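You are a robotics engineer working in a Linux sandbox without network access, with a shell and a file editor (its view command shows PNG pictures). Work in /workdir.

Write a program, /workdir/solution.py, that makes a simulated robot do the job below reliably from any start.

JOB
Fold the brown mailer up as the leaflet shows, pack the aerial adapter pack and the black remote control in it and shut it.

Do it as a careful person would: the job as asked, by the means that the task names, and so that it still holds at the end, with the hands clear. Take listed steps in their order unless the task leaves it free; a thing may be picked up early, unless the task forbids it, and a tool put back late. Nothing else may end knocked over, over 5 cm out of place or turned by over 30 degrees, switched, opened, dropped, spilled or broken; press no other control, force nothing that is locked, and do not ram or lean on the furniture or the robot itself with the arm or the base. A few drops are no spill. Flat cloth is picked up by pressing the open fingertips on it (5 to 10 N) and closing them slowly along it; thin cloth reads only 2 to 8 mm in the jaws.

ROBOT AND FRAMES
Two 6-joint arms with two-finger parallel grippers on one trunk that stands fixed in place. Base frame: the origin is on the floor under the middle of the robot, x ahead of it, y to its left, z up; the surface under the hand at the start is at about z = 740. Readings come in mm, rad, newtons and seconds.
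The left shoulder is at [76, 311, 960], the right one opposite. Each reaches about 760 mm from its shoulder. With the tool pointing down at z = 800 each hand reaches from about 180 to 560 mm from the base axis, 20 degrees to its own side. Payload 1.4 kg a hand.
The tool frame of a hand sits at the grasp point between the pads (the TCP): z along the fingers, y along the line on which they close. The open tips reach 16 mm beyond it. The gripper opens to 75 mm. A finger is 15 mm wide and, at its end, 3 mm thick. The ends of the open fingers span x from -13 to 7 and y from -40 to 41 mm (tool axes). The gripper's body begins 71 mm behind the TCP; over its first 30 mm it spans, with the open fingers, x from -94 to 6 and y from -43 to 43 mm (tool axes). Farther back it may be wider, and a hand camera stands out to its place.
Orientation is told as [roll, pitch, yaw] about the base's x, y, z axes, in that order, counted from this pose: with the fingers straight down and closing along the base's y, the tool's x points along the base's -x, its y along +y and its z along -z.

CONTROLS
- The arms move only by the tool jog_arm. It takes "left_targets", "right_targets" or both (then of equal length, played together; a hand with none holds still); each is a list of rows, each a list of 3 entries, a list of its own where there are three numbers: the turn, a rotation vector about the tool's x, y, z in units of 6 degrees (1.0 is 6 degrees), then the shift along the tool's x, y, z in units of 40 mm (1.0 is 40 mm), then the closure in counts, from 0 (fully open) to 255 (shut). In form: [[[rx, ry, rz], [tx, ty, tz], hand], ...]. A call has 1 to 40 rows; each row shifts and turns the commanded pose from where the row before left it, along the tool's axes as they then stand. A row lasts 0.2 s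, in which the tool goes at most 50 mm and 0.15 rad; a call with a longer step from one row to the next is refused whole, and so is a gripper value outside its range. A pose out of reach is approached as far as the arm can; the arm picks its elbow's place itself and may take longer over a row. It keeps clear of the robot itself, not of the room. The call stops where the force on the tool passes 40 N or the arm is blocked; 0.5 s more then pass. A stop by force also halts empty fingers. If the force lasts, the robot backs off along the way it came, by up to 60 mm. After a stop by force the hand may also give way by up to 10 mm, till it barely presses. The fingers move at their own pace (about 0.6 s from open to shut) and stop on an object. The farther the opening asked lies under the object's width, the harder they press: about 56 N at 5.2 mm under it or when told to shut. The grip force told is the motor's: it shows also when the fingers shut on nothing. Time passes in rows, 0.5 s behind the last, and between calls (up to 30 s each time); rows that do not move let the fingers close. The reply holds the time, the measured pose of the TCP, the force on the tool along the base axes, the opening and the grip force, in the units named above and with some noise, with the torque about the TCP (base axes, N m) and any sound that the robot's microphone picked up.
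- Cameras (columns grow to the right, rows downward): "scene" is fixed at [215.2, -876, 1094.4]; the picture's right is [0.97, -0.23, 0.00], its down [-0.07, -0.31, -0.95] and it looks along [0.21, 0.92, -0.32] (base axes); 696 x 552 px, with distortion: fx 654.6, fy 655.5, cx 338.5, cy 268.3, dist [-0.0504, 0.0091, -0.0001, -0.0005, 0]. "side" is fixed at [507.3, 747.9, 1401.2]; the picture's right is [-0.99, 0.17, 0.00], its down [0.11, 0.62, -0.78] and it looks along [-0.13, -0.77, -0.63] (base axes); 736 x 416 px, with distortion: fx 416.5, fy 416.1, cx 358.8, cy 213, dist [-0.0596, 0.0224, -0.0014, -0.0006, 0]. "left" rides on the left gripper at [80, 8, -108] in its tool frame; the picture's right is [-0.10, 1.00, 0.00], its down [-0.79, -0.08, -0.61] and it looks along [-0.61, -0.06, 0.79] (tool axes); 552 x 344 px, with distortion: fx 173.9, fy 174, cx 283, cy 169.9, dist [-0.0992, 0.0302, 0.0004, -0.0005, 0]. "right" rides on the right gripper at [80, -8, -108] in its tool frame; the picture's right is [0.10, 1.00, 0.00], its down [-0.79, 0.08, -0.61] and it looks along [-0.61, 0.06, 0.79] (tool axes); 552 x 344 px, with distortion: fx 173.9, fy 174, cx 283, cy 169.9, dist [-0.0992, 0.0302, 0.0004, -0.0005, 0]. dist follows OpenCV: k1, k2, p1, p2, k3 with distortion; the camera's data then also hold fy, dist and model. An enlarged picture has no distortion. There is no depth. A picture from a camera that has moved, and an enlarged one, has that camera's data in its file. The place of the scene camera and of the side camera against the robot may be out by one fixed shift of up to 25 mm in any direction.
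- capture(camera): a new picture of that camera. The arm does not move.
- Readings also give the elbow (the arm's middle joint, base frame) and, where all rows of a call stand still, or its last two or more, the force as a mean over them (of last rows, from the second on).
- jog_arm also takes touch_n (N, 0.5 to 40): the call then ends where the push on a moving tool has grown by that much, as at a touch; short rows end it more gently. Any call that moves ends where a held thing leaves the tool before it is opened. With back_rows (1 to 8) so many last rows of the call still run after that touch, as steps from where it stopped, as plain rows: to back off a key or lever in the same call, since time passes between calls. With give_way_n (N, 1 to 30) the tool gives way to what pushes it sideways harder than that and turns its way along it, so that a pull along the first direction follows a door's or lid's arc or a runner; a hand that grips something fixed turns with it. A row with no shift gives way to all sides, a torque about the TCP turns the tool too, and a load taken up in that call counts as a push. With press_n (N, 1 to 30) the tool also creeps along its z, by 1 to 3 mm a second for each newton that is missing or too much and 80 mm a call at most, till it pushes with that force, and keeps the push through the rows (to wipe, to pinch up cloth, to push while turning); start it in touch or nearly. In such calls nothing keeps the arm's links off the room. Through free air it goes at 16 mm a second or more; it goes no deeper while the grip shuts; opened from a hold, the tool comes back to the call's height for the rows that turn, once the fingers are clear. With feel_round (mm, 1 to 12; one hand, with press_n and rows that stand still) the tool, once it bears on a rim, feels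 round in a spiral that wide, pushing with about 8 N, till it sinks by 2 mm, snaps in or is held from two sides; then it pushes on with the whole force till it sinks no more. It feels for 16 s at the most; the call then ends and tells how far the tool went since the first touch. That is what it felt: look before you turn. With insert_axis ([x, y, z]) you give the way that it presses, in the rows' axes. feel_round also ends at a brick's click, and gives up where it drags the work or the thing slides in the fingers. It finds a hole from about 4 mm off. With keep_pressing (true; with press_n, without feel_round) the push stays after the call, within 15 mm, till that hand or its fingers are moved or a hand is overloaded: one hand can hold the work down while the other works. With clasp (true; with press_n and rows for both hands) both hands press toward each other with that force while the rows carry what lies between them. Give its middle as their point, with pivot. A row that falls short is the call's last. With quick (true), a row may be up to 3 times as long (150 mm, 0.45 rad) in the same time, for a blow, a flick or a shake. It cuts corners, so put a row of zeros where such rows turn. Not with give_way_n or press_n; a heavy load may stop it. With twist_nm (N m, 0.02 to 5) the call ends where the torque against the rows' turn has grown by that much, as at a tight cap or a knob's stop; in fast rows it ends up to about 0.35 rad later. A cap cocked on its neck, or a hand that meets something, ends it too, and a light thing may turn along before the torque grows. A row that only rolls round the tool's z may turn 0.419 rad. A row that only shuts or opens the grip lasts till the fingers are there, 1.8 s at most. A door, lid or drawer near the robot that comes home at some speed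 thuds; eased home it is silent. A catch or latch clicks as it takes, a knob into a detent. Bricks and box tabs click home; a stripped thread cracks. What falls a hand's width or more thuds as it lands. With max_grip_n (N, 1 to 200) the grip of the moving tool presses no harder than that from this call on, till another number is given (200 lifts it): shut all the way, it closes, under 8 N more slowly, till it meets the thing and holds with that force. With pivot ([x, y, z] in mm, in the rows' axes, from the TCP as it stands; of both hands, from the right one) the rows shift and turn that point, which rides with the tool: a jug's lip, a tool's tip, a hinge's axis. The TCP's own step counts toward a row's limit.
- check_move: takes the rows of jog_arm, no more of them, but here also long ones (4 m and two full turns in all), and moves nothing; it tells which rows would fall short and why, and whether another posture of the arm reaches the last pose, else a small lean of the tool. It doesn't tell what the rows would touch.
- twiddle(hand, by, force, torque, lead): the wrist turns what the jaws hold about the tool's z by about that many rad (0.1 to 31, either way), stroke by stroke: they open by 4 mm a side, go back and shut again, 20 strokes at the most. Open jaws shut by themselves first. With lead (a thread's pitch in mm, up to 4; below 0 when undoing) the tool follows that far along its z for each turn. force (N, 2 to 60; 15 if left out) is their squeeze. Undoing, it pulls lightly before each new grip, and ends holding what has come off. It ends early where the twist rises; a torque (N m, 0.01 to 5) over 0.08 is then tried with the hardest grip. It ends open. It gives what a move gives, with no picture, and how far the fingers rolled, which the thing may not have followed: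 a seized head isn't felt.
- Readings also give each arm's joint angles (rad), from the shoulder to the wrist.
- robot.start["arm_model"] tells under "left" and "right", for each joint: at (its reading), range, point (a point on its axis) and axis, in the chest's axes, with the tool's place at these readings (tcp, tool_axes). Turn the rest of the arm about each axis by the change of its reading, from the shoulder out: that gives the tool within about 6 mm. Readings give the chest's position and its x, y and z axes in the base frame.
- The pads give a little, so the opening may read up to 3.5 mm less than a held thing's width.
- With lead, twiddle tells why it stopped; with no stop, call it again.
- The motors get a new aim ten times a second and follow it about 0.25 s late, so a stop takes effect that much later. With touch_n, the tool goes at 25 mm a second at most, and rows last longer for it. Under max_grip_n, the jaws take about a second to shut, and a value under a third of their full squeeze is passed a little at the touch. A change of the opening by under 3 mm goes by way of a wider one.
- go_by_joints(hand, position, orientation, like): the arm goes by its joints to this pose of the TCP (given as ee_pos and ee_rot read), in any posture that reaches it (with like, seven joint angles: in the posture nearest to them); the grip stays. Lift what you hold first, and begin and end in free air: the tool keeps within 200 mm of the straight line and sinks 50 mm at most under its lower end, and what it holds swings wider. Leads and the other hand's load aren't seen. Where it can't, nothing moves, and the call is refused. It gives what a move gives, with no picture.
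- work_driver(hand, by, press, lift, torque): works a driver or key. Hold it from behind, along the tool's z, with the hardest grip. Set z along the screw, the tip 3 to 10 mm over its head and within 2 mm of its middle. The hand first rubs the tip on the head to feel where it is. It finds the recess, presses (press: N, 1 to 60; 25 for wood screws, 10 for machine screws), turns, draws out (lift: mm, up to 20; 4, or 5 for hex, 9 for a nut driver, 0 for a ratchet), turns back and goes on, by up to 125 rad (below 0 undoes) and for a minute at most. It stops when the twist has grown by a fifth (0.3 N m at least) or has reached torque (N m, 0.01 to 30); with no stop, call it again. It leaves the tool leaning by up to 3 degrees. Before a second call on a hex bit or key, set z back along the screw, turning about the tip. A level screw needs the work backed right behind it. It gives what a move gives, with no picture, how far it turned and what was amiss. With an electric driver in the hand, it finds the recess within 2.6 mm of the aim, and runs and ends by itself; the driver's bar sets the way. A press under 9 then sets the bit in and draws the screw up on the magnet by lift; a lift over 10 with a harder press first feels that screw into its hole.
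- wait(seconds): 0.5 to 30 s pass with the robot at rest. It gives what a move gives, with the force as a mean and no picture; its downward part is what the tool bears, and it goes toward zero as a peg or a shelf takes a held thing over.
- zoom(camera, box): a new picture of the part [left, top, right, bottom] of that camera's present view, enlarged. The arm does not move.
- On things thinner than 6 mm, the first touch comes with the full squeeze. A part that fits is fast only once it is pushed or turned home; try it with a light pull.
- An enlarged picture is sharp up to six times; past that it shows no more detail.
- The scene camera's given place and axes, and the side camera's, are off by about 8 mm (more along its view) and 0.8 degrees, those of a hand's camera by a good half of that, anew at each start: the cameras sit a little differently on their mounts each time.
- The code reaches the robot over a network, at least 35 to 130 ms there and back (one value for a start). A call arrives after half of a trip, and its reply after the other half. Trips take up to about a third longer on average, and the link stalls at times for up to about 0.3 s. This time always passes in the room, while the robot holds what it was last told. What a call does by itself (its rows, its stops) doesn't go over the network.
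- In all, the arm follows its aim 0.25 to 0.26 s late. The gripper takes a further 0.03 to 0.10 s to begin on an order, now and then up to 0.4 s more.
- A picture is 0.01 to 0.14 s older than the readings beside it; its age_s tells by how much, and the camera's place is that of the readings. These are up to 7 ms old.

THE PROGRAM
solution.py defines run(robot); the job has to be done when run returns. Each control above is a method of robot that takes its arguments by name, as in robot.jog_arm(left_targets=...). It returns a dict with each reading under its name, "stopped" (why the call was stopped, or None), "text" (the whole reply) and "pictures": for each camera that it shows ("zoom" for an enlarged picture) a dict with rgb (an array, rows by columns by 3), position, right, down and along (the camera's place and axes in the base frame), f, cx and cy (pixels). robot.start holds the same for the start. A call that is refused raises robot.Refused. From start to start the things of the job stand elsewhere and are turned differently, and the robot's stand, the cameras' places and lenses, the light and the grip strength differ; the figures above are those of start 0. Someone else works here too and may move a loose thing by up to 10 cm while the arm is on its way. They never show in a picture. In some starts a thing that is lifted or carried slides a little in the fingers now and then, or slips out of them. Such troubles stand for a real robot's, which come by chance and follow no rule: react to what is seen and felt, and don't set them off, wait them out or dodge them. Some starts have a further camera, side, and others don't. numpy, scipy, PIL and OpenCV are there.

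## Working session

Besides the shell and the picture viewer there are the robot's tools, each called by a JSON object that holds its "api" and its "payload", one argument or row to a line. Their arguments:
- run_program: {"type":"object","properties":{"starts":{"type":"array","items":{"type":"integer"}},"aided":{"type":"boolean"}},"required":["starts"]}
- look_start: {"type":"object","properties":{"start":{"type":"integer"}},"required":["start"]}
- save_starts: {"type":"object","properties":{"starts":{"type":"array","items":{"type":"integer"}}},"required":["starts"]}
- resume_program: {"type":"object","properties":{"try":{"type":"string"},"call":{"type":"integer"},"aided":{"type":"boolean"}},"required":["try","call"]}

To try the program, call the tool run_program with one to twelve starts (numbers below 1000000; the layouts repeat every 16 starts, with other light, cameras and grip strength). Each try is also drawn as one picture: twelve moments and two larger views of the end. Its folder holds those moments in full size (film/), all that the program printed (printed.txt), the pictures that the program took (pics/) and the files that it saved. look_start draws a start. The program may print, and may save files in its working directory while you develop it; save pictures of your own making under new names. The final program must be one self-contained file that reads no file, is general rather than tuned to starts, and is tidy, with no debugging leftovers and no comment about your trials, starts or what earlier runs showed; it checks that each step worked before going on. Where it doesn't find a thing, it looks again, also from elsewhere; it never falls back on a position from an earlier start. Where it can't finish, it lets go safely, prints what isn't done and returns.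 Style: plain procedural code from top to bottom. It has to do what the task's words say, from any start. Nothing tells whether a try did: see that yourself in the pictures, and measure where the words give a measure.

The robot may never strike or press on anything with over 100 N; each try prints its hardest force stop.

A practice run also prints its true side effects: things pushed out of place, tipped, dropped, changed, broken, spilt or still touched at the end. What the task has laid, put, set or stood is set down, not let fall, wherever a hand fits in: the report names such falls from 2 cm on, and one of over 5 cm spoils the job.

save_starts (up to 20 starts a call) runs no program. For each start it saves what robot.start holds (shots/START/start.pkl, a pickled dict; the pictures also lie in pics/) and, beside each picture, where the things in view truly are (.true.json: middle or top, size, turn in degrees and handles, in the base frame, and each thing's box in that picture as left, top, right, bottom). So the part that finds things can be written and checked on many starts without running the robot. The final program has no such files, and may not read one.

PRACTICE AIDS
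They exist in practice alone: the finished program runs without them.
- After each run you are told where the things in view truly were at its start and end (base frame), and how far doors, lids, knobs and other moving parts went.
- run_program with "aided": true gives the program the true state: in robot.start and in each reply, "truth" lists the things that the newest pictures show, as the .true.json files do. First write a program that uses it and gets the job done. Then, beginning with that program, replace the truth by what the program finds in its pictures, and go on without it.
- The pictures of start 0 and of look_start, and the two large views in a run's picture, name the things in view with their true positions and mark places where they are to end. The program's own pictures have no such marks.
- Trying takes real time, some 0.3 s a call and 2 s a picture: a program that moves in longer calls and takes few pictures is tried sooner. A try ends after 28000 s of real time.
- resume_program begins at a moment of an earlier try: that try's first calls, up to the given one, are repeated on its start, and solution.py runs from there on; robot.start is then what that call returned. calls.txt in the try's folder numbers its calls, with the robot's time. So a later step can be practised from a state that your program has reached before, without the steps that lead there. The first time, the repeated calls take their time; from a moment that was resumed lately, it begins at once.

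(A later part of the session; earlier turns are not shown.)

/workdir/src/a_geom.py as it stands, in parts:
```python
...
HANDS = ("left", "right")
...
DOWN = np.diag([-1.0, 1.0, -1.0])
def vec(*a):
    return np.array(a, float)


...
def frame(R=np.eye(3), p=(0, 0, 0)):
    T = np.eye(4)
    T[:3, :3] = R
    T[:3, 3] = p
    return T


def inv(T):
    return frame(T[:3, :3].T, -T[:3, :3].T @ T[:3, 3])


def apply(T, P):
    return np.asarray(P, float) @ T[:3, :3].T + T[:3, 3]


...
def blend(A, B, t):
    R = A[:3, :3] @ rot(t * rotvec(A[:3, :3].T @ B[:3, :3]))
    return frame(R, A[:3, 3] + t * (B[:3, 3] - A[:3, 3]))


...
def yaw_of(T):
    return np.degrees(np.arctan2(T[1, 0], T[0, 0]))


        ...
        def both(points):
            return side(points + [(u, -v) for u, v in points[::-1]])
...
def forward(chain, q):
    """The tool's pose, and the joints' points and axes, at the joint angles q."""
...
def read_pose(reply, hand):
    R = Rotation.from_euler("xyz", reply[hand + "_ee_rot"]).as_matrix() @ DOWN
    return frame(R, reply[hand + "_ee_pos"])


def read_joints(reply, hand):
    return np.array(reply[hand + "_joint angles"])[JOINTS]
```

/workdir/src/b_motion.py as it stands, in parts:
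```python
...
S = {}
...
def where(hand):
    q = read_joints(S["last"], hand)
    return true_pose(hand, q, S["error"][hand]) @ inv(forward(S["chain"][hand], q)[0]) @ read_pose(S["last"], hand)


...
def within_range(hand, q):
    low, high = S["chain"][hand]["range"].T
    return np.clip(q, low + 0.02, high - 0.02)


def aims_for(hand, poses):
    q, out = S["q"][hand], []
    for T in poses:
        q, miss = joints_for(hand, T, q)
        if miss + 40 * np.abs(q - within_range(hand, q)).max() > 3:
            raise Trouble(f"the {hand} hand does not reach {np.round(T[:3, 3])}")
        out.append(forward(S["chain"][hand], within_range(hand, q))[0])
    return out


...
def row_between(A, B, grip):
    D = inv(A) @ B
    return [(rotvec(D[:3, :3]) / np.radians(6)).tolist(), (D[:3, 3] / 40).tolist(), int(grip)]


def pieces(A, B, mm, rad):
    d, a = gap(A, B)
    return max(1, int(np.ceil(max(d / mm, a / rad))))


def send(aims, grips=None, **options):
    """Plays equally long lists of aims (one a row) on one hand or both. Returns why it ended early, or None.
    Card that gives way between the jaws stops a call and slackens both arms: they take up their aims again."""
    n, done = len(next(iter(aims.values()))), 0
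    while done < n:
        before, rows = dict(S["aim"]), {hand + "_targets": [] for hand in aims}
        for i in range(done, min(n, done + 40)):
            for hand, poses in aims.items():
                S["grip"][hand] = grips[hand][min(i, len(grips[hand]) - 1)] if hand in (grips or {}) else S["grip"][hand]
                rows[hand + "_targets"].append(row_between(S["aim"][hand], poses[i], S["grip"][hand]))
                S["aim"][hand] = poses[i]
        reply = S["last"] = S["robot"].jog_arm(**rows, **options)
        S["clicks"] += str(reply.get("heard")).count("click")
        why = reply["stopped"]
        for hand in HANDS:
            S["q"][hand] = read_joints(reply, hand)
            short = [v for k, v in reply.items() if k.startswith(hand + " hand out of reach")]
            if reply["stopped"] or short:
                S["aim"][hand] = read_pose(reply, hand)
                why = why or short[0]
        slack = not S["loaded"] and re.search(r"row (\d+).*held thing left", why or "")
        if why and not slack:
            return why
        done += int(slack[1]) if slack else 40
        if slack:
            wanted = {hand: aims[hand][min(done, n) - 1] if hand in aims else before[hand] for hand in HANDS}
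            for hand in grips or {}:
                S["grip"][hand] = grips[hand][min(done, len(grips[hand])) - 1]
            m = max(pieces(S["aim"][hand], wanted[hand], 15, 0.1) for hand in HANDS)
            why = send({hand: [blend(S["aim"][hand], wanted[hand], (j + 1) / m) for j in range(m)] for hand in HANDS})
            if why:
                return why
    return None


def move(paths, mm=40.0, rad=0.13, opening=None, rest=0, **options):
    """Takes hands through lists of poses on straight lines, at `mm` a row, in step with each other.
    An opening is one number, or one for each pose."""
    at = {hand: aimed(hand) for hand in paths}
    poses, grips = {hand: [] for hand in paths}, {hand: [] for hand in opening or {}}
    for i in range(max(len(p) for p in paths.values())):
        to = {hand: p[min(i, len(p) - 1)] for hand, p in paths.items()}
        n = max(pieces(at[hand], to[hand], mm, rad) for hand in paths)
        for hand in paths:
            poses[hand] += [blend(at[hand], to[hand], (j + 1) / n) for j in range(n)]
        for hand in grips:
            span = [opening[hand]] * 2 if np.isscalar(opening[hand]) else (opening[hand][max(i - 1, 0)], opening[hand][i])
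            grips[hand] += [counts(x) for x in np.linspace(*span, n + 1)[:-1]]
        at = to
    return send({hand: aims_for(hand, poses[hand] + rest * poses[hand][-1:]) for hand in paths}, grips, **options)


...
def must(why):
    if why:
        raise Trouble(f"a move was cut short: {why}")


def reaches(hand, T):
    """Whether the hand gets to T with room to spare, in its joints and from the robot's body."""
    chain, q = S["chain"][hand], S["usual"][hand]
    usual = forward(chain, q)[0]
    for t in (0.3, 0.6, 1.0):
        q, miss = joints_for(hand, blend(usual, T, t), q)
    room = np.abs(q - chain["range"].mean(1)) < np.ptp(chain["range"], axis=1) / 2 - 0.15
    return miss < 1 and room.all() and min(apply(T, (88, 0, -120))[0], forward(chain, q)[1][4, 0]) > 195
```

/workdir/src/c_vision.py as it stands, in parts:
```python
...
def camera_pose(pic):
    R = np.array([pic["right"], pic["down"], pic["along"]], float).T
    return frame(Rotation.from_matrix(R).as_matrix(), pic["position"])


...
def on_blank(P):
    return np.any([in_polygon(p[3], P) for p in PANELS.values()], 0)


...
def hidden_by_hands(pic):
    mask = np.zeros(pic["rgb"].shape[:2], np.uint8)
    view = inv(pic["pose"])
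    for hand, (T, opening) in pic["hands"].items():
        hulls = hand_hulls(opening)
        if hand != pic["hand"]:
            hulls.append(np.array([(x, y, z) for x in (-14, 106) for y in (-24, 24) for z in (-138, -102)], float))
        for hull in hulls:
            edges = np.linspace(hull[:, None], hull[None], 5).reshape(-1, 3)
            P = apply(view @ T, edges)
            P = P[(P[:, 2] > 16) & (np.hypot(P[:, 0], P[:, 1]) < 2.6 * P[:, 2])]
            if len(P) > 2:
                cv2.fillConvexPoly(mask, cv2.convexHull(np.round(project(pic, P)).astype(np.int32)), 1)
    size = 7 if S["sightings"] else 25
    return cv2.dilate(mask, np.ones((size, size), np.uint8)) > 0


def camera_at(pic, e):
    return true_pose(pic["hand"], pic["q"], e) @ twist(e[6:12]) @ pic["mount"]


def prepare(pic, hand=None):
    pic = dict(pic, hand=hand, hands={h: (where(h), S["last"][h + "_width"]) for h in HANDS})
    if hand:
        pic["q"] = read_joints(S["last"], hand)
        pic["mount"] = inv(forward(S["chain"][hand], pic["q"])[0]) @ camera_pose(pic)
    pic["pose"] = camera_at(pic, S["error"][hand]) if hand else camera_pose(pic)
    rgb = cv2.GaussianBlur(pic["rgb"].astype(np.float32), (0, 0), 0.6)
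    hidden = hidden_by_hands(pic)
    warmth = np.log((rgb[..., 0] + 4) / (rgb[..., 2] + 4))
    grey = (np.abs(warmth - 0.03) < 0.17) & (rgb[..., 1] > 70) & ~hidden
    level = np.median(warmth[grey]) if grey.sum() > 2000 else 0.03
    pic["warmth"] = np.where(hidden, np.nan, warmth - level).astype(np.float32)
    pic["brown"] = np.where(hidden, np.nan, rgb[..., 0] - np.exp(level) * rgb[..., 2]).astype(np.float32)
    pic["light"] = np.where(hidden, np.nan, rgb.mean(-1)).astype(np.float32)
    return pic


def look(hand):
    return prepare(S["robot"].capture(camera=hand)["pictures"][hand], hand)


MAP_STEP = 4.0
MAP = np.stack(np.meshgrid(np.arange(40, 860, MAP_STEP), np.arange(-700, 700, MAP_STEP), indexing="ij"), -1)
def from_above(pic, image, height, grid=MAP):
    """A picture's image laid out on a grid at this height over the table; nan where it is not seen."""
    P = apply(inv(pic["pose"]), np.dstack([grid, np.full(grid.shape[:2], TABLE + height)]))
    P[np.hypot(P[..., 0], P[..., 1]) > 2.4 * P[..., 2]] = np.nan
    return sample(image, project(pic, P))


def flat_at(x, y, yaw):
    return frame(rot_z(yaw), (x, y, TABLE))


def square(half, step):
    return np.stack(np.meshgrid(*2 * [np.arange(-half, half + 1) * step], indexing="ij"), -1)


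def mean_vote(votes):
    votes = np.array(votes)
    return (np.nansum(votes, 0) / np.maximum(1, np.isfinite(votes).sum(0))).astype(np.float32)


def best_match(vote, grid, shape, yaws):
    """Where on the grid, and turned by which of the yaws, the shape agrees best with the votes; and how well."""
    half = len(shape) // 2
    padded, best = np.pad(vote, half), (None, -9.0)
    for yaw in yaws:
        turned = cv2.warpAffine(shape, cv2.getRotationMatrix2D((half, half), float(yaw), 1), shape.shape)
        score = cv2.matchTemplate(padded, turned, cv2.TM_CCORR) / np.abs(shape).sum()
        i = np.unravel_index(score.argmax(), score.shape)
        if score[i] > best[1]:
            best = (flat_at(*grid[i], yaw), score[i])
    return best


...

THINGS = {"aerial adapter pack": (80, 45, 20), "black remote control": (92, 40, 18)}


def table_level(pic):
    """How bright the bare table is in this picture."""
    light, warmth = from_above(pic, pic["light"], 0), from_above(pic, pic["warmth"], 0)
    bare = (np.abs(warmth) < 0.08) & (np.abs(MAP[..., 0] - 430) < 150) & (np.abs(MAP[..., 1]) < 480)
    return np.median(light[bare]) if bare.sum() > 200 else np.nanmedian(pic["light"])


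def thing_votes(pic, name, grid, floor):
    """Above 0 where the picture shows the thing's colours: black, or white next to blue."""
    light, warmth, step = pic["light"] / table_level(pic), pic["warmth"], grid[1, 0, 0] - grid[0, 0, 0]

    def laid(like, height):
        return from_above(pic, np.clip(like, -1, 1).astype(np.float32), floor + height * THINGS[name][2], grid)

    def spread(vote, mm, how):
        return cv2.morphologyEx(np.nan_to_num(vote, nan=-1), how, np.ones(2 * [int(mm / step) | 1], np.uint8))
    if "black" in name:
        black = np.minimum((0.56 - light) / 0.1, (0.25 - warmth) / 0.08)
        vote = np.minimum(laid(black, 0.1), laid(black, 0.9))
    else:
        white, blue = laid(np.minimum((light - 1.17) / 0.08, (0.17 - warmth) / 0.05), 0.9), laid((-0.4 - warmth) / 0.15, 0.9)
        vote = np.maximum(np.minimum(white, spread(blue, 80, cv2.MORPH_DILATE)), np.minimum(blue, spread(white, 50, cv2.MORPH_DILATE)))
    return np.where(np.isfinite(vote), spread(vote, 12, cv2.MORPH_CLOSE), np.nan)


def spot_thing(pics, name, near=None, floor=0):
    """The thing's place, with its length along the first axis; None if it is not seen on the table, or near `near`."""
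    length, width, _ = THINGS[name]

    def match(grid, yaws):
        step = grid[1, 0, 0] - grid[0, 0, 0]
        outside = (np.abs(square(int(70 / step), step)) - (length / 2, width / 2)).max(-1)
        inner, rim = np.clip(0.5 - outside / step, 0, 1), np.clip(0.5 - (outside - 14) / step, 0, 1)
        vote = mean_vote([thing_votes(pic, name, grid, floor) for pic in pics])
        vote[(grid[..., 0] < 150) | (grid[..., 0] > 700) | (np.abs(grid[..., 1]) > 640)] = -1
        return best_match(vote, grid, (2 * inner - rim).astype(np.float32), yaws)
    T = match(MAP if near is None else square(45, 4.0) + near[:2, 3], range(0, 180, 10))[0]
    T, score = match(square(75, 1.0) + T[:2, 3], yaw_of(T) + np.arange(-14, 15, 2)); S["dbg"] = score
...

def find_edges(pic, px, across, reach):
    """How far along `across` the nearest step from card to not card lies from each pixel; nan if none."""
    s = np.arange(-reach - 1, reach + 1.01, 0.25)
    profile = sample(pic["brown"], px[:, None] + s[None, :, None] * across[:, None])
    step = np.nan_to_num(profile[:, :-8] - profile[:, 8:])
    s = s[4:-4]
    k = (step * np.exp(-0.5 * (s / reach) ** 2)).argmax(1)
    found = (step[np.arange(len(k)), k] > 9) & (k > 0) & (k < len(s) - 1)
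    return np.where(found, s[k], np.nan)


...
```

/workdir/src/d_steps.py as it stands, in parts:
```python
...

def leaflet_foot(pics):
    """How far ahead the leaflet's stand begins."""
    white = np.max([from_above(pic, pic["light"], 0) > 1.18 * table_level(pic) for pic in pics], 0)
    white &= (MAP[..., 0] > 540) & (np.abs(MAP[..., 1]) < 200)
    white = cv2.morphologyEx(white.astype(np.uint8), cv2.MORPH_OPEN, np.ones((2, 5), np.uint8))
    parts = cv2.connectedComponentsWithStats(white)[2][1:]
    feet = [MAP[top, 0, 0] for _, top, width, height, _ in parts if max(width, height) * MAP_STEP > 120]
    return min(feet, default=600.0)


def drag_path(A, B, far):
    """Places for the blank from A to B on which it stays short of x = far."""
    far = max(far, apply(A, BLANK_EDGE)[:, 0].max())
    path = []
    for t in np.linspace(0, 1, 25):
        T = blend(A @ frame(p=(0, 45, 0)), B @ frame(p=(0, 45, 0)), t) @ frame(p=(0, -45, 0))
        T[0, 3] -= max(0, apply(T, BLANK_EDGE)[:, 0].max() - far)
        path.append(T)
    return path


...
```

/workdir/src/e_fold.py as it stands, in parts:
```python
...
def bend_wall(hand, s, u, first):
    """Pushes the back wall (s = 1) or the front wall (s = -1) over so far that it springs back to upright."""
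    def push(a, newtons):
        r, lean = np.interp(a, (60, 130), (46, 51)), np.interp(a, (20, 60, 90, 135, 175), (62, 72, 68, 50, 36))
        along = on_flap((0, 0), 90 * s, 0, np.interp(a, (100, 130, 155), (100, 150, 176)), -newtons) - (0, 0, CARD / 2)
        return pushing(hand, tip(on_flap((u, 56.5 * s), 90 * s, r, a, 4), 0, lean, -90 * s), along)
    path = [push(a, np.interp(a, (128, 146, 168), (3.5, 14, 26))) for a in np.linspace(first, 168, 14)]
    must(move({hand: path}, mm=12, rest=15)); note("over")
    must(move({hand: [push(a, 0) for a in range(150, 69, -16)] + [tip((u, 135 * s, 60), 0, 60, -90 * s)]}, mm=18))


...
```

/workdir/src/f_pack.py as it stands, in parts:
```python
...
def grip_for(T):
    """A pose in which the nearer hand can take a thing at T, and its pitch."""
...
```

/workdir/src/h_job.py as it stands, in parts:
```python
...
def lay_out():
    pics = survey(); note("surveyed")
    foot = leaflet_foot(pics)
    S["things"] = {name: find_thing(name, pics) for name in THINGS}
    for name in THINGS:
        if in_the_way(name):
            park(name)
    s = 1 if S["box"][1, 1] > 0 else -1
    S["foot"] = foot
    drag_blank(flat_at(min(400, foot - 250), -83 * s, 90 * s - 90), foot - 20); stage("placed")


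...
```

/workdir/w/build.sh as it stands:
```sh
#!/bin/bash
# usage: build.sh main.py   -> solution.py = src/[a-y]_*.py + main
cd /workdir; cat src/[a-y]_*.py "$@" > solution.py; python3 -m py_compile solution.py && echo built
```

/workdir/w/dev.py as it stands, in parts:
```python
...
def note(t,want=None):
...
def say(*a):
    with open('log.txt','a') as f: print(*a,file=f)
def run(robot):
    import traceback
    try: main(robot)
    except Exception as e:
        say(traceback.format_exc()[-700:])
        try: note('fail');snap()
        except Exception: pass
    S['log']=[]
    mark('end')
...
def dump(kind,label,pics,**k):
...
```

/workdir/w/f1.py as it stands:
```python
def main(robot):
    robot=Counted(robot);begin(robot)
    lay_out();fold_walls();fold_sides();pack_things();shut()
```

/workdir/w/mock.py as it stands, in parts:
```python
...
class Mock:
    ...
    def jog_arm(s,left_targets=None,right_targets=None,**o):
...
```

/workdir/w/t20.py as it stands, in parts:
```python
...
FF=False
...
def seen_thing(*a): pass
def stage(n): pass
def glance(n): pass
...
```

View /workdir/w/m.png

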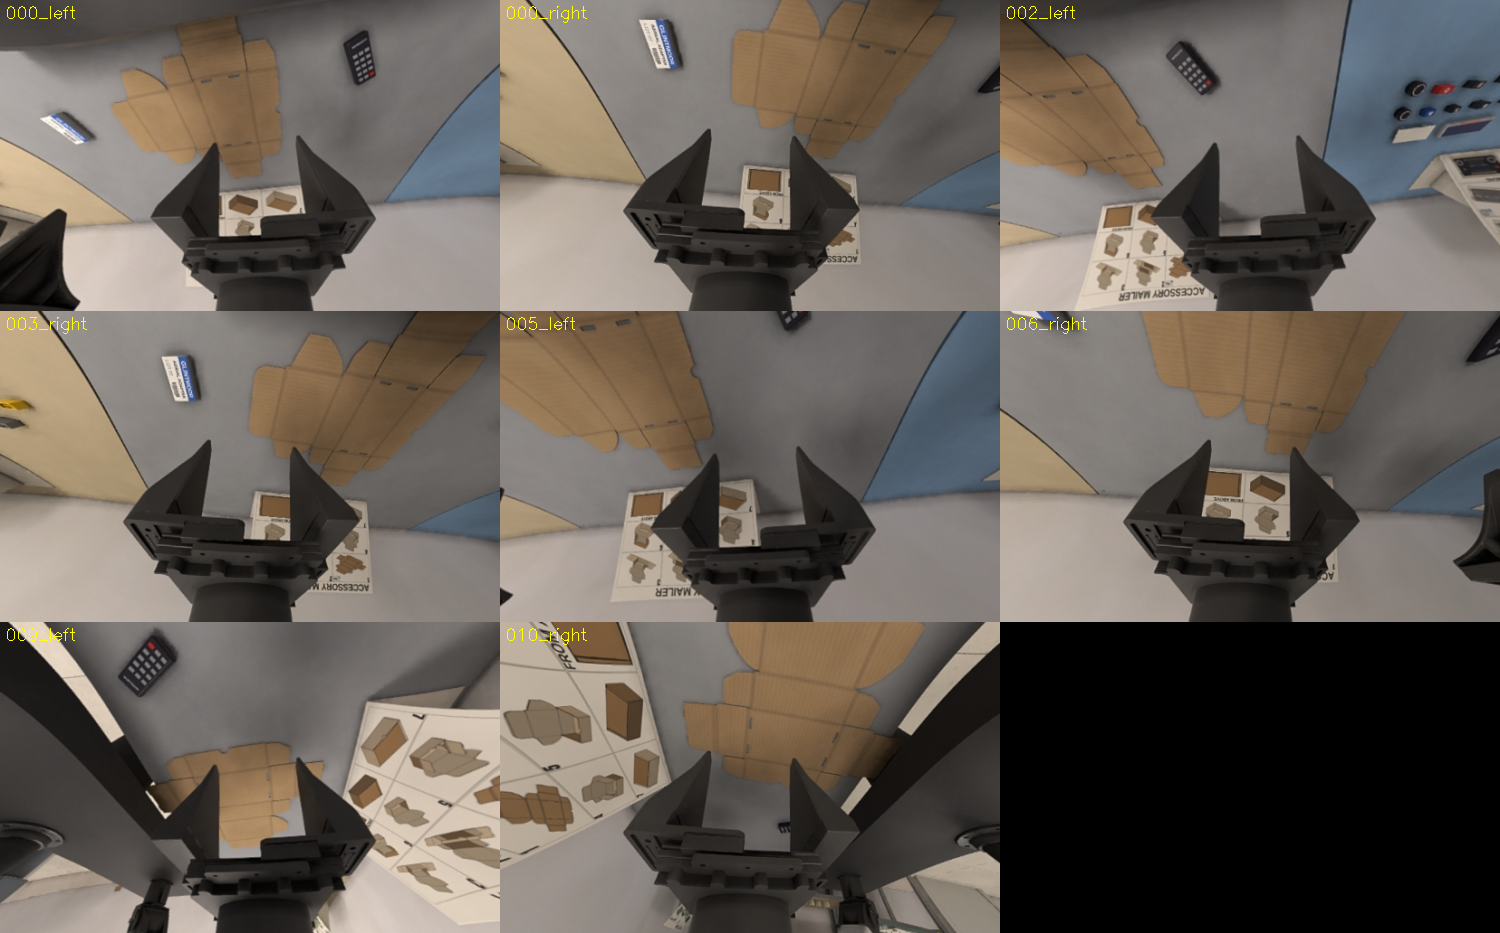

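```bash
cd /workdir && cat > w/ds.py <<'E'
# dataset helpers; exec after col.py
def redo(p):
    """rebuild a prepared picture from a dump"""
    pic=dict(p)
    rgb = cv2.GaussianBlur(pic["rgb"].astype(np.float32), (0, 0), 0.6)
    return colours(pic)
def load(f):
    d=pickle.load(open(f,'rb'));S.update(d['S']);S['sightings']=[1];d['pics']=[colours(dict(p)) for p in d['pics']];return d
def tile(ims,cols,w=400):
    ims=[cv2.resize(i,(w,int(w*i.shape[0]/i.shape[1])),interpolation=cv2.INTER_AREA) for i in ims];h=max(i.shape[0] for i in ims)
    ims=[np.pad(i,((0,h-i.shape[0]),(0,0),(0,0))) for i in ims];ims+=[ims[0]*0]*(-len(ims)%cols)
    cv2.imwrite('/workdir/w/m.png',np.vstack([np.hstack(ims[i:i+cols]) for i in range(0,len(ims),cols)])[...,::-1])
def label(im,t):
    im=np.ascontiguousarray(im);cv2.putText(im,t,(3,14),0,.5,(255,255,0),1,cv2.LINE_AA);return im
def thing_truth(d):
    t=[t for t in d['truth'] if t['name']==d['name']]
    return t and (flat_at(*t[0]['centre'][:2],t[0]['yaw']+90*(t[0]['size'][1]>t[0]['size'][0])),t[0])
E
python3 - <<'E'
p='/workdir/src/c_vision.py';s=open(p).read()
a=s.index('def prepare');b=s.index('def look(')
s=s[:a]+'''def colours(pic):
    """Adds the images that the search works on. They are nan where a hand is in the way."""
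    rgb = cv2.GaussianBlur(pic["rgb"].astype(np.float32), (0, 0), 0.6)
    hidden = hidden_by_hands(pic)
    warmth = np.log((rgb[..., 0] + 4) / (rgb[..., 2] + 4))
    grey = (np.abs(warmth - 0.03) < 0.17) & (rgb[..., 1] > 70) & ~hidden
    level = np.median(warmth[grey]) if grey.sum() > 2000 else 0.03
    pic["warmth"] = np.where(hidden, np.nan, warmth - level).astype(np.float32)
    pic["brown"] = np.where(hidden, np.nan, rgb[..., 0] - np.exp(level) * rgb[..., 2]).astype(np.float32)
    pic["light"] = np.where(hidden, np.nan, rgb.mean(-1)).astype(np.float32)
    return pic


def prepare(pic, hand):
    pic = dict(pic, hand=hand, q=read_joints(S["last"], hand), hands={h: (where(h), S["last"][h + "_width"]) for h in HANDS})
    pic["mount"] = inv(forward(S["chain"][hand], pic["q"])[0]) @ camera_pose(pic)
    pic["pose"] = camera_at(pic, S["error"][hand])
    return colours(pic)


'''+s[b:]
open(p,'w').write(s)
E
cat > w/v3.py <<'E'
exec(open('/workdir/w/col.py').read());exec(open('/workdir/w/ds.py').read())
ims=[]
for f in sorted(glob.glob(sys.argv[1])):
    d=load(f);p=d['pics'][0];W,t=thing_truth(d);T=spot_thing([p],d['name'],d['near'])
    g=square(90,1.0)+W[:2,3];v=thing_votes(p,d['name'],g,0)
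    top=np.nan_to_num(from_above(p,p['rgb'].astype(np.float32),15,g)).astype('u1')
    vv=np.dstack([np.nan_to_num(v*127+128,nan=128).astype('u1')]*3)
    ims.append(label(np.hstack([cv2.resize(p['rgb'],(290,181)),top,vv]),f"{f[5:16]} {S['dbg']:.2f} lvl{table_level(p):.0f}"))
tile(ims,2,652)
E
python3 w/v3.py 'runs/075*/d_thing*'
```

```text
(no output)
```

View /workdir/w/m.png

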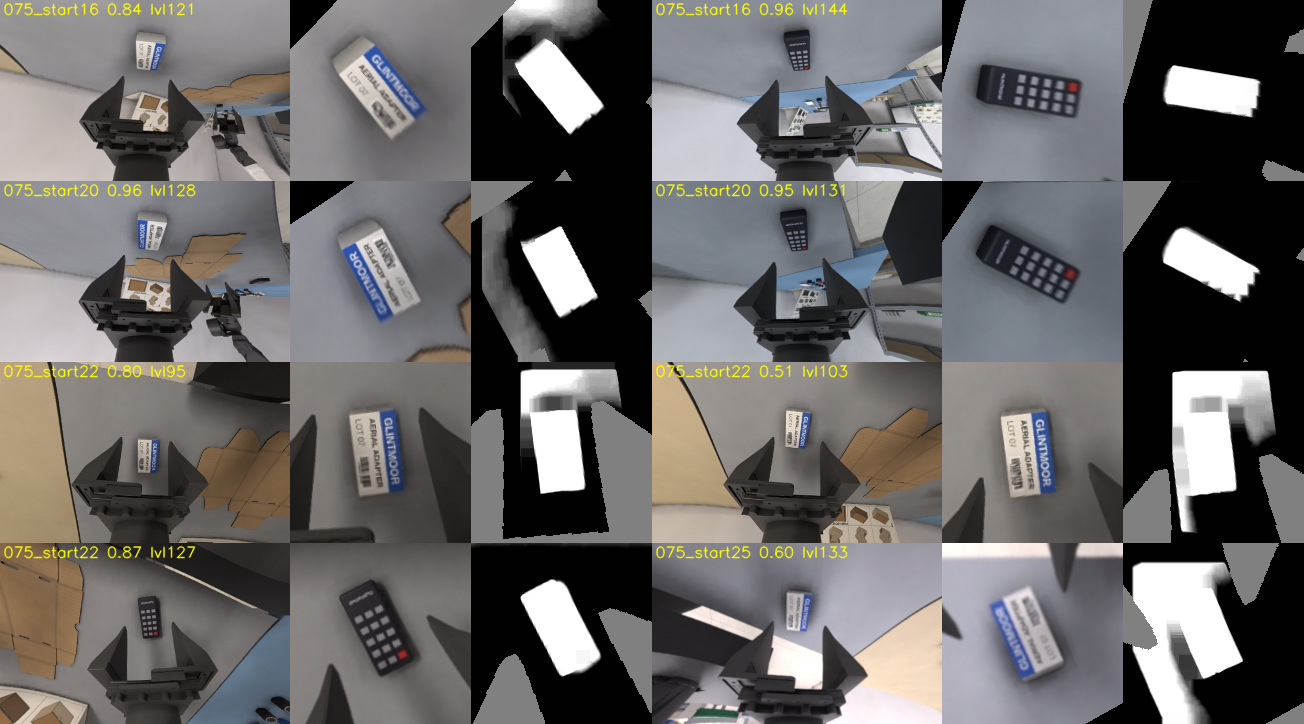

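```bash
cd /workdir && python3 - <<'E'
p='/workdir/src/c_vision.py';s=open(p).read()
a=s.index('THINGS = {');b=s.index('def find_edges')
s=s[:a]+'''THINGS = {"aerial adapter pack": (80, 45, 20), "black remote control": (92, 40, 18)}
PATCHES = {"aerial adapter pack": {"blue": (8.5, 22.5), "white": (-22.5, 8.5)}, "black remote control": {"black": (-20, 20)}}


def colour_votes(pic, colour, grid, heights):
    """Above 0 where, at all these heights, the picture shows the colour. Light and dark count against what is around."""
    step, votes = grid[1, 0, 0] - grid[0, 0, 0], []
    for height in heights:
        light, warmth = (from_above(pic, pic[k], height, grid) for k in ("light", "warmth"))
        around = np.where(np.isfinite(light), light, np.nanmedian(pic["light"])).astype(np.uint8)
        light = light / (1.0 + cv2.medianBlur(around, int(140 / step) | 1))
        votes.append({"black": np.minimum((0.62 - light) / 0.1, (0.25 - warmth) / 0.08),
                      "white": np.minimum((light - 1.08) / 0.08, (0.2 - warmth) / 0.05),
                      "blue": (-0.35 - warmth) / 0.15}[colour])
    vote = np.min(votes, 0).clip(-1, 1).astype(np.float32)
    filled = cv2.morphologyEx(np.nan_to_num(vote, nan=-1), cv2.MORPH_CLOSE, np.ones(2 * [int(14 / step) | 1], np.uint8))
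    return np.where(np.isfinite(vote), filled, np.nan)


def spot_thing(pics, name, near=None, floor=0):
    """The thing's place, with its length along the first axis; None if it is not seen on the table, or near `near`."""
    length, _, height = THINGS[name]

    def match(grid, yaws):
        step, votes, shapes = grid[1, 0, 0] - grid[0, 0, 0], [], []
        for colour, (low, high) in PATCHES[name].items():
            outside = (np.abs(square(int(70 / step), step) - (0, (low + high) / 2)) - (length / 2, (high - low) / 2)).max(-1)
            inner, rim = np.clip(0.5 - outside / step, 0, 1), np.clip(0.5 - (outside - 10) / step, 0, 1)
            shapes.append(inner / inner.sum() - (rim - inner) / (rim - inner).sum())
            heights = floor + height * (vec(0.1, 0.9) if colour == "black" else vec(1))
            votes.append(mean_vote([colour_votes(pic, colour, grid, heights) for pic in pics]))
        votes = np.dstack(votes)
        votes[(grid[..., 0] < 150) | (grid[..., 0] > 700) | (np.abs(grid[..., 1]) > 640)] = -1
        return best_match(votes, grid, np.dstack(shapes).astype(np.float32), yaws)
    T = match(MAP if near is None else square(45, 4.0) + near[:2, 3], range(0, 360, 10))[0]
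    T, score = match(square(85, 1.0) + T[:2, 3], yaw_of(T) + np.arange(-10, 11, 2)); S["dbg"] = score
    return T if score > (0.35 if near is None else 0.5) else None


'''+s[b:]
s=s.replace('''    padded, best = np.pad(vote, half), (None, -9.0)''','''    padded, best = cv2.copyMakeBorder(vote, *4 * [half], cv2.BORDER_CONSTANT), (None, -9.0)''')
s=s.replace("float(yaw), 1), shape.shape)","float(yaw), 1), shape.shape[:2])")
open(p,'w').write(s)

p='/workdir/src/d_steps.py';s=open(p).read()
a=s.index('def leaflet_foot');b=s.index('def drag_path')
s=s[:a]+'''def leaflet_foot(pics):
    """How far ahead the leaflet's stand begins."""
    votes = []
    for pic in pics:
        light, warmth = (from_above(pic, pic[k], 0) for k in ("light", "warmth"))
        bare = (np.abs(warmth) < 0.08) & (np.abs(MAP[..., 0] - 470) < 130) & (np.abs(MAP[..., 1]) < 400)
        if bare.sum() > 200:
            votes.append(np.clip((light / np.median(light[bare]) - 1.18) / 0.1, -1, 1))
    white = (mean_vote(votes) > 0.3) & (MAP[..., 0] > 560) & (np.abs(MAP[..., 1]) < 200)
    parts = cv2.connectedComponentsWithStats(white.astype(np.uint8))[2][1:]
    return min([MAP[top, 0, 0] for _, top, width, _, _ in parts if width * MAP_STEP > 80], default=620.0)


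'''+s[b:]
open(p,'w').write(s)

p='/workdir/src/b_motion.py';s=open(p).read()
s=s.replace('''        out.append(forward(S["chain"][hand], within_range(hand, q))[0])
''','''        aim = forward(S["chain"][hand], within_range(hand, q))[0]
        out.append(frame(p=(max(0, -room_from_body(aim)), 0, 0)) @ aim)
''')
s=s.replace('''def aims_for(''','''def room_from_body(T):
    """How much nearer to the robot the tool could be before its camera or its palm met the base."""
    camera, palm = apply(T, (88, 0, -120)), apply(T, [(x, y, -80) for x in (-94, 6) for y in (-43, 43)])
    return min(camera[0] - 183 + 2 * max(0, camera[2] - 875), (palm[:, 0] - 165 + 2 * np.maximum(0, palm[:, 2] - 900)).min())


def aims_for(''')
s=s.replace('''min(apply(T, (88, 0, -120))[0], forward(chain, q)[1][4, 0]) > 195''','''room_from_body(T) > 10 and forward(chain, q)[1][4, 0] > 195''')
open(p,'w').write(s)
E
sed -i 's/v=thing_votes(p,d\[.name.\],g,0)/v=np.max([colour_votes(p,c,g,[18]) for c in PATCHES[d["name"]]],0);print(f[5:16],round(S["dbg"],2),(inv(W)@T)[:2,3],round(wrap(2*yaw_of(inv(W)@T))\/2))/' w/v3.py; python3 w/v3.py 'runs/075*/d_thing*'; python3 w/v2.py 2>&1 | head -8
```

```text
075_start16 0.8 [-4.4  1. ] -1
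6 aerial 0.78 (array([ 0.6, -3.1]), -1) 0.8 foot 652.0 0.85
6 black  0.84 (array([-0.9,  2.7]), 1) 0.4 foot 652.0 0.85
8 aerial 0.6 (array([-1.1,  0.9]), 0) 1.0 foot 668.0 0.85
8 black  0.75 (array([-2., -1.]), -1) 0.5 foot 668.0 0.85
11 aerial 0.61 (array([ 6.4, -0.6]), 0) 1.1 foot 776.0 0.86
11 black  0.81 (array([-1.1,  1.6]), -1) 0.7 foot 776.0 0.86
14 aerial 0.64 (array([-2. , -0.3]), 0) 1.2 foot 680.0 0.83
14 black  0.81 (array([-0.4, -2.2]), -1) 0.7 foot 680.0 0.83Traceback (most recent call last):
  File "/workdir/w/v3.py", line 8, in <module>
    ims.append(label(np.hstack([cv2.resize(p['rgb'],(290,181)),top,vv]),f"{f[5:16]} {S['dbg']:.2f} lvl{table_level(p):.0f}"))
                                                                                                       ^^^^^^^^^^^
NameError: name 'table_level' is not defined
```

```bash
cd /workdir && sed -i 's/ lvl{table_level(p):.0f}//' w/v3.py; python3 w/v3.py 'runs/075*/d_thing*'; cat > w/v4.py <<'E'
exec(open('/workdir/w/col.py').read());exec(open('/workdir/w/ds.py').read())
ims=[]
for n in (11,14):
    pics,S0,start=pickle.load(open(f'w/sv_{n}.pkl','rb'));S.update(S0)
    g=np.stack(np.meshgrid(np.arange(540,860,2.),np.arange(-300,300,2.),indexing='ij'),-1)
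    f=leaflet_foot(pics)
    for p in pics:
        im=np.nan_to_num(from_above(p,p['rgb'].astype(np.float32),0,g)).astype('u1');im[int((f-540)/2),::3]=(255,0,0);ims.append(im)
tile(ims,6,250)
E
python3 w/v4.py
```

```text
075_start16 0.8 [-4.4  1. ] -1
075_start16 0.95 [-1.8 -1.3] -1
075_start20 0.84 [3.2 1.7] 0
075_start20 0.95 [-6.8  4.3] 0
075_start22 0.81 [-2.5 -3.7] -1
075_start22 0.83 [-0.5 -4. ] -1
075_start22 0.86 [-6.3  0.9] 1
075_start25 0.89 [1.5 5.9] 0
```

View /workdir/w/m.png

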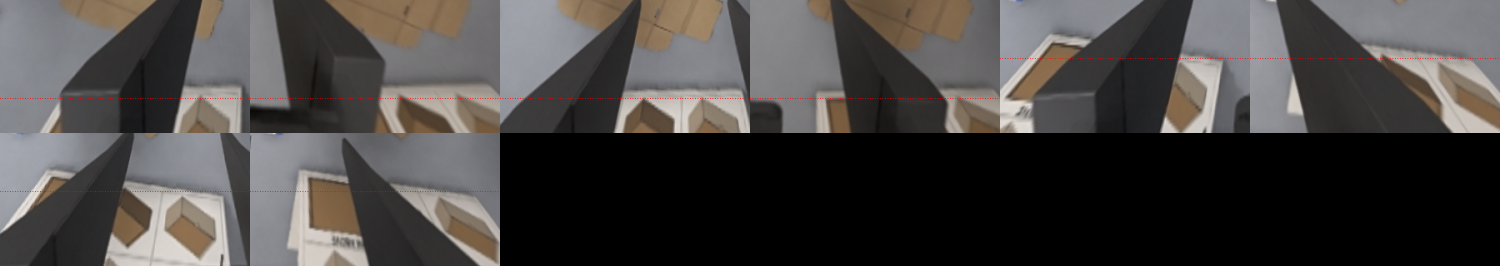

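```bash
cd /workdir && python3 - <<'E'
p='/workdir/src/d_steps.py';s=open(p).read()
s=s.replace('''            votes.append(np.clip((light / np.median(light[bare]) - 1.18) / 0.1, -1, 1))
    white = (mean_vote(votes) > 0.3) & (MAP[..., 0] > 560) & (np.abs(MAP[..., 1]) < 200)
    parts = cv2.connectedComponentsWithStats(white.astype(np.uint8))[2][1:]''','''            votes.append(np.maximum(light / np.median(light[bare]) - 1.18, warmth - 0.25).clip(-0.1, 0.1))
    blank = on_blank((MAP - S["box"][:2, 3]) @ S["box"][:2, :2]).astype(np.uint8)
    printed = (mean_vote(votes) > 0) & (MAP[..., 0] > 560) & (np.abs(MAP[..., 1]) < 200) & (cv2.dilate(blank, np.ones((7, 7))) == 0)
    parts = cv2.connectedComponentsWithStats(printed.astype(np.uint8))[2][1:]''')
open(p,'w').write(s)

p='/workdir/src/b_motion.py';s=open(p).read()
a=s.index('def send(');b=s.index('def move(')
s=s[:a]+'''def send(aims, grips=None, **options):
    """Plays equally long lists of aims (one a row) on one hand or both. Returns why it ended early, or None.
    A stop slackens both arms, so a hand that only holds takes up its aim again. Card that gives way between the
    jaws stops a call too: then both hands go on."""
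    n, done, grips = len(next(iter(aims.values()))), 0, grips or {}
    while done < n:
        before, rows = dict(S["aim"]), {hand + "_targets": [] for hand in aims}
        for i in range(done, min(n, done + 40)):
            for hand, poses in aims.items():
                S["grip"][hand] = grips[hand][min(i, len(grips[hand]) - 1)] if hand in grips else S["grip"][hand]
                rows[hand + "_targets"].append(row_between(S["aim"][hand], poses[i], S["grip"][hand]))
                S["aim"][hand] = poses[i]
        reply = S["last"] = S["robot"].jog_arm(**rows, **options)
        S["clicks"] += str(reply.get("heard")).count("click")
        why = reply["stopped"]
        for hand in HANDS:
            S["q"][hand] = read_joints(reply, hand)
            short = [v for k, v in reply.items() if k.startswith(hand + " hand out of reach")]
            if reply["stopped"] or short:
                S["aim"][hand] = read_pose(reply, hand)
                why = why or short[0]
        if not why:
            done += 40
            continue
        slack = not S["loaded"] and re.search(r"row (\\d+).*held thing left", why)
        wanted = {hand: before[hand] for hand in HANDS if hand not in aims}
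        if slack:
            done += int(slack[1])
            wanted.update({hand: aims[hand][min(done, n) - 1] for hand in aims})
            S["grip"].update({hand: grips[hand][min(done, len(grips[hand])) - 1] for hand in grips})
        m = max([pieces(S["aim"][hand], T, 15, 0.1) for hand, T in wanted.items()], default=0)
        again = m > (not slack) and send({hand: [blend(S["aim"][hand], T, (j + 1) / m) for j in range(m)] for hand, T in wanted.items()})
        if again or not slack:
            return again or why
    return None


'''+s[b:]
open(p,'w').write(s)

p='/workdir/src/e_fold.py';s=open(p).read()
s=s.replace('''must(move({hand: path}, mm=12, rest=15)); note("over")''','''why = move({hand: path}, mm=12, rest=12); note("over")
    must(why and "blocked" not in why and why)''')
open(p,'w').write(s)
p='/workdir/src/h_job.py';s=open(p).read()
s=s.replace('''    foot = leaflet_foot(pics)
''','''    foot = max(600, leaflet_foot(pics)); dump("survey", "", pics); say("foot", foot)
''').replace("min(400, foot - 250)","min(400, foot - 242)")
open(p,'w').write(s)
E
python3 w/v2.py 2>&1 | head -8 | cut -d' ' -f1,2 --complement | grep -o "foot.*" | tr '\n' ' '; sed -i 's/^def stage(n): pass/def stage(n): pass\ndef dump(*a): pass/' w/t20.py;  python3 w/t20.py lay 6 9 10 11 2>&1 | sed 's/[lr].\(tip\|fin\)\/[a-z +-]*=[-0-9]*//g; s/  */ /g' | grep -v "t=[0-9]* *$" | cut -c1-150; python3 - <<'E'
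exec(open('/workdir/w/col.py').read())
for T in (flat_at(240,-448,24),flat_at(257,230,27),flat_at(230,-300,0),flat_at(230,-300,45),flat_at(230,-300,90),flat_at(230,-300,-45),flat_at(600,-400,0),flat_at(600,-400,90),flat_at(600,-520,45)):
    try: g,p=grip_for(T);print(T[:2,3],yaw_of(T),p,round(yaw_of(g@frame(DOWN))))
    except Trouble as e: print(T[:2,3],yaw_of(T),e)
E
```

```text
foot 652.0 0.85 foot 652.0 0.85 foot 664.0 0.85 foot 664.0 0.85 foot 776.0 0.86 foot 776.0 0.86 foot 632.0 0.83 foot 632.0 0.83 start 6
foot 650
 blank t=51 jl4=11
t 59.60000000000026
start 9
foot 650
 taken t=43 jr4=11
t 61.00000000000028
start 10
foot 650
 taken t=43 -maxx=-596
 parked t=50 -maxx=-571
 dragged 23 t=62 cam=18 
t 63.80000000000032
start 11
foot 650
t 64.0000000000003
[ 240. -448.] 24.000000000000004 -20 24
[257. 230.] 26.999999999999993 -20 27
[ 230. -300.] 0.0 -20 0
[ 230. -300.] 45.0 -20 45
[ 230. -300.] 90.0 15 90
[ 230. -300.] -45.0 -20 -45
[ 600. -400.] 0.0 33 0
[ 600. -400.] 90.0 33 -80
[ 600. -520.] 45.0 33 35
```

```bash
cd /workdir && sed -i "s/say(traceback.format_exc()\[-700:\])/say('EXC',repr(e)[:200],[f'{f.name}:{f.line[:50]}' for f in traceback.extract_tb(e.__traceback__)[-3:] if f.name!='must'])/" w/dev.py && w/build.sh w/dev.py w/f1.py
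```

```text
built
```

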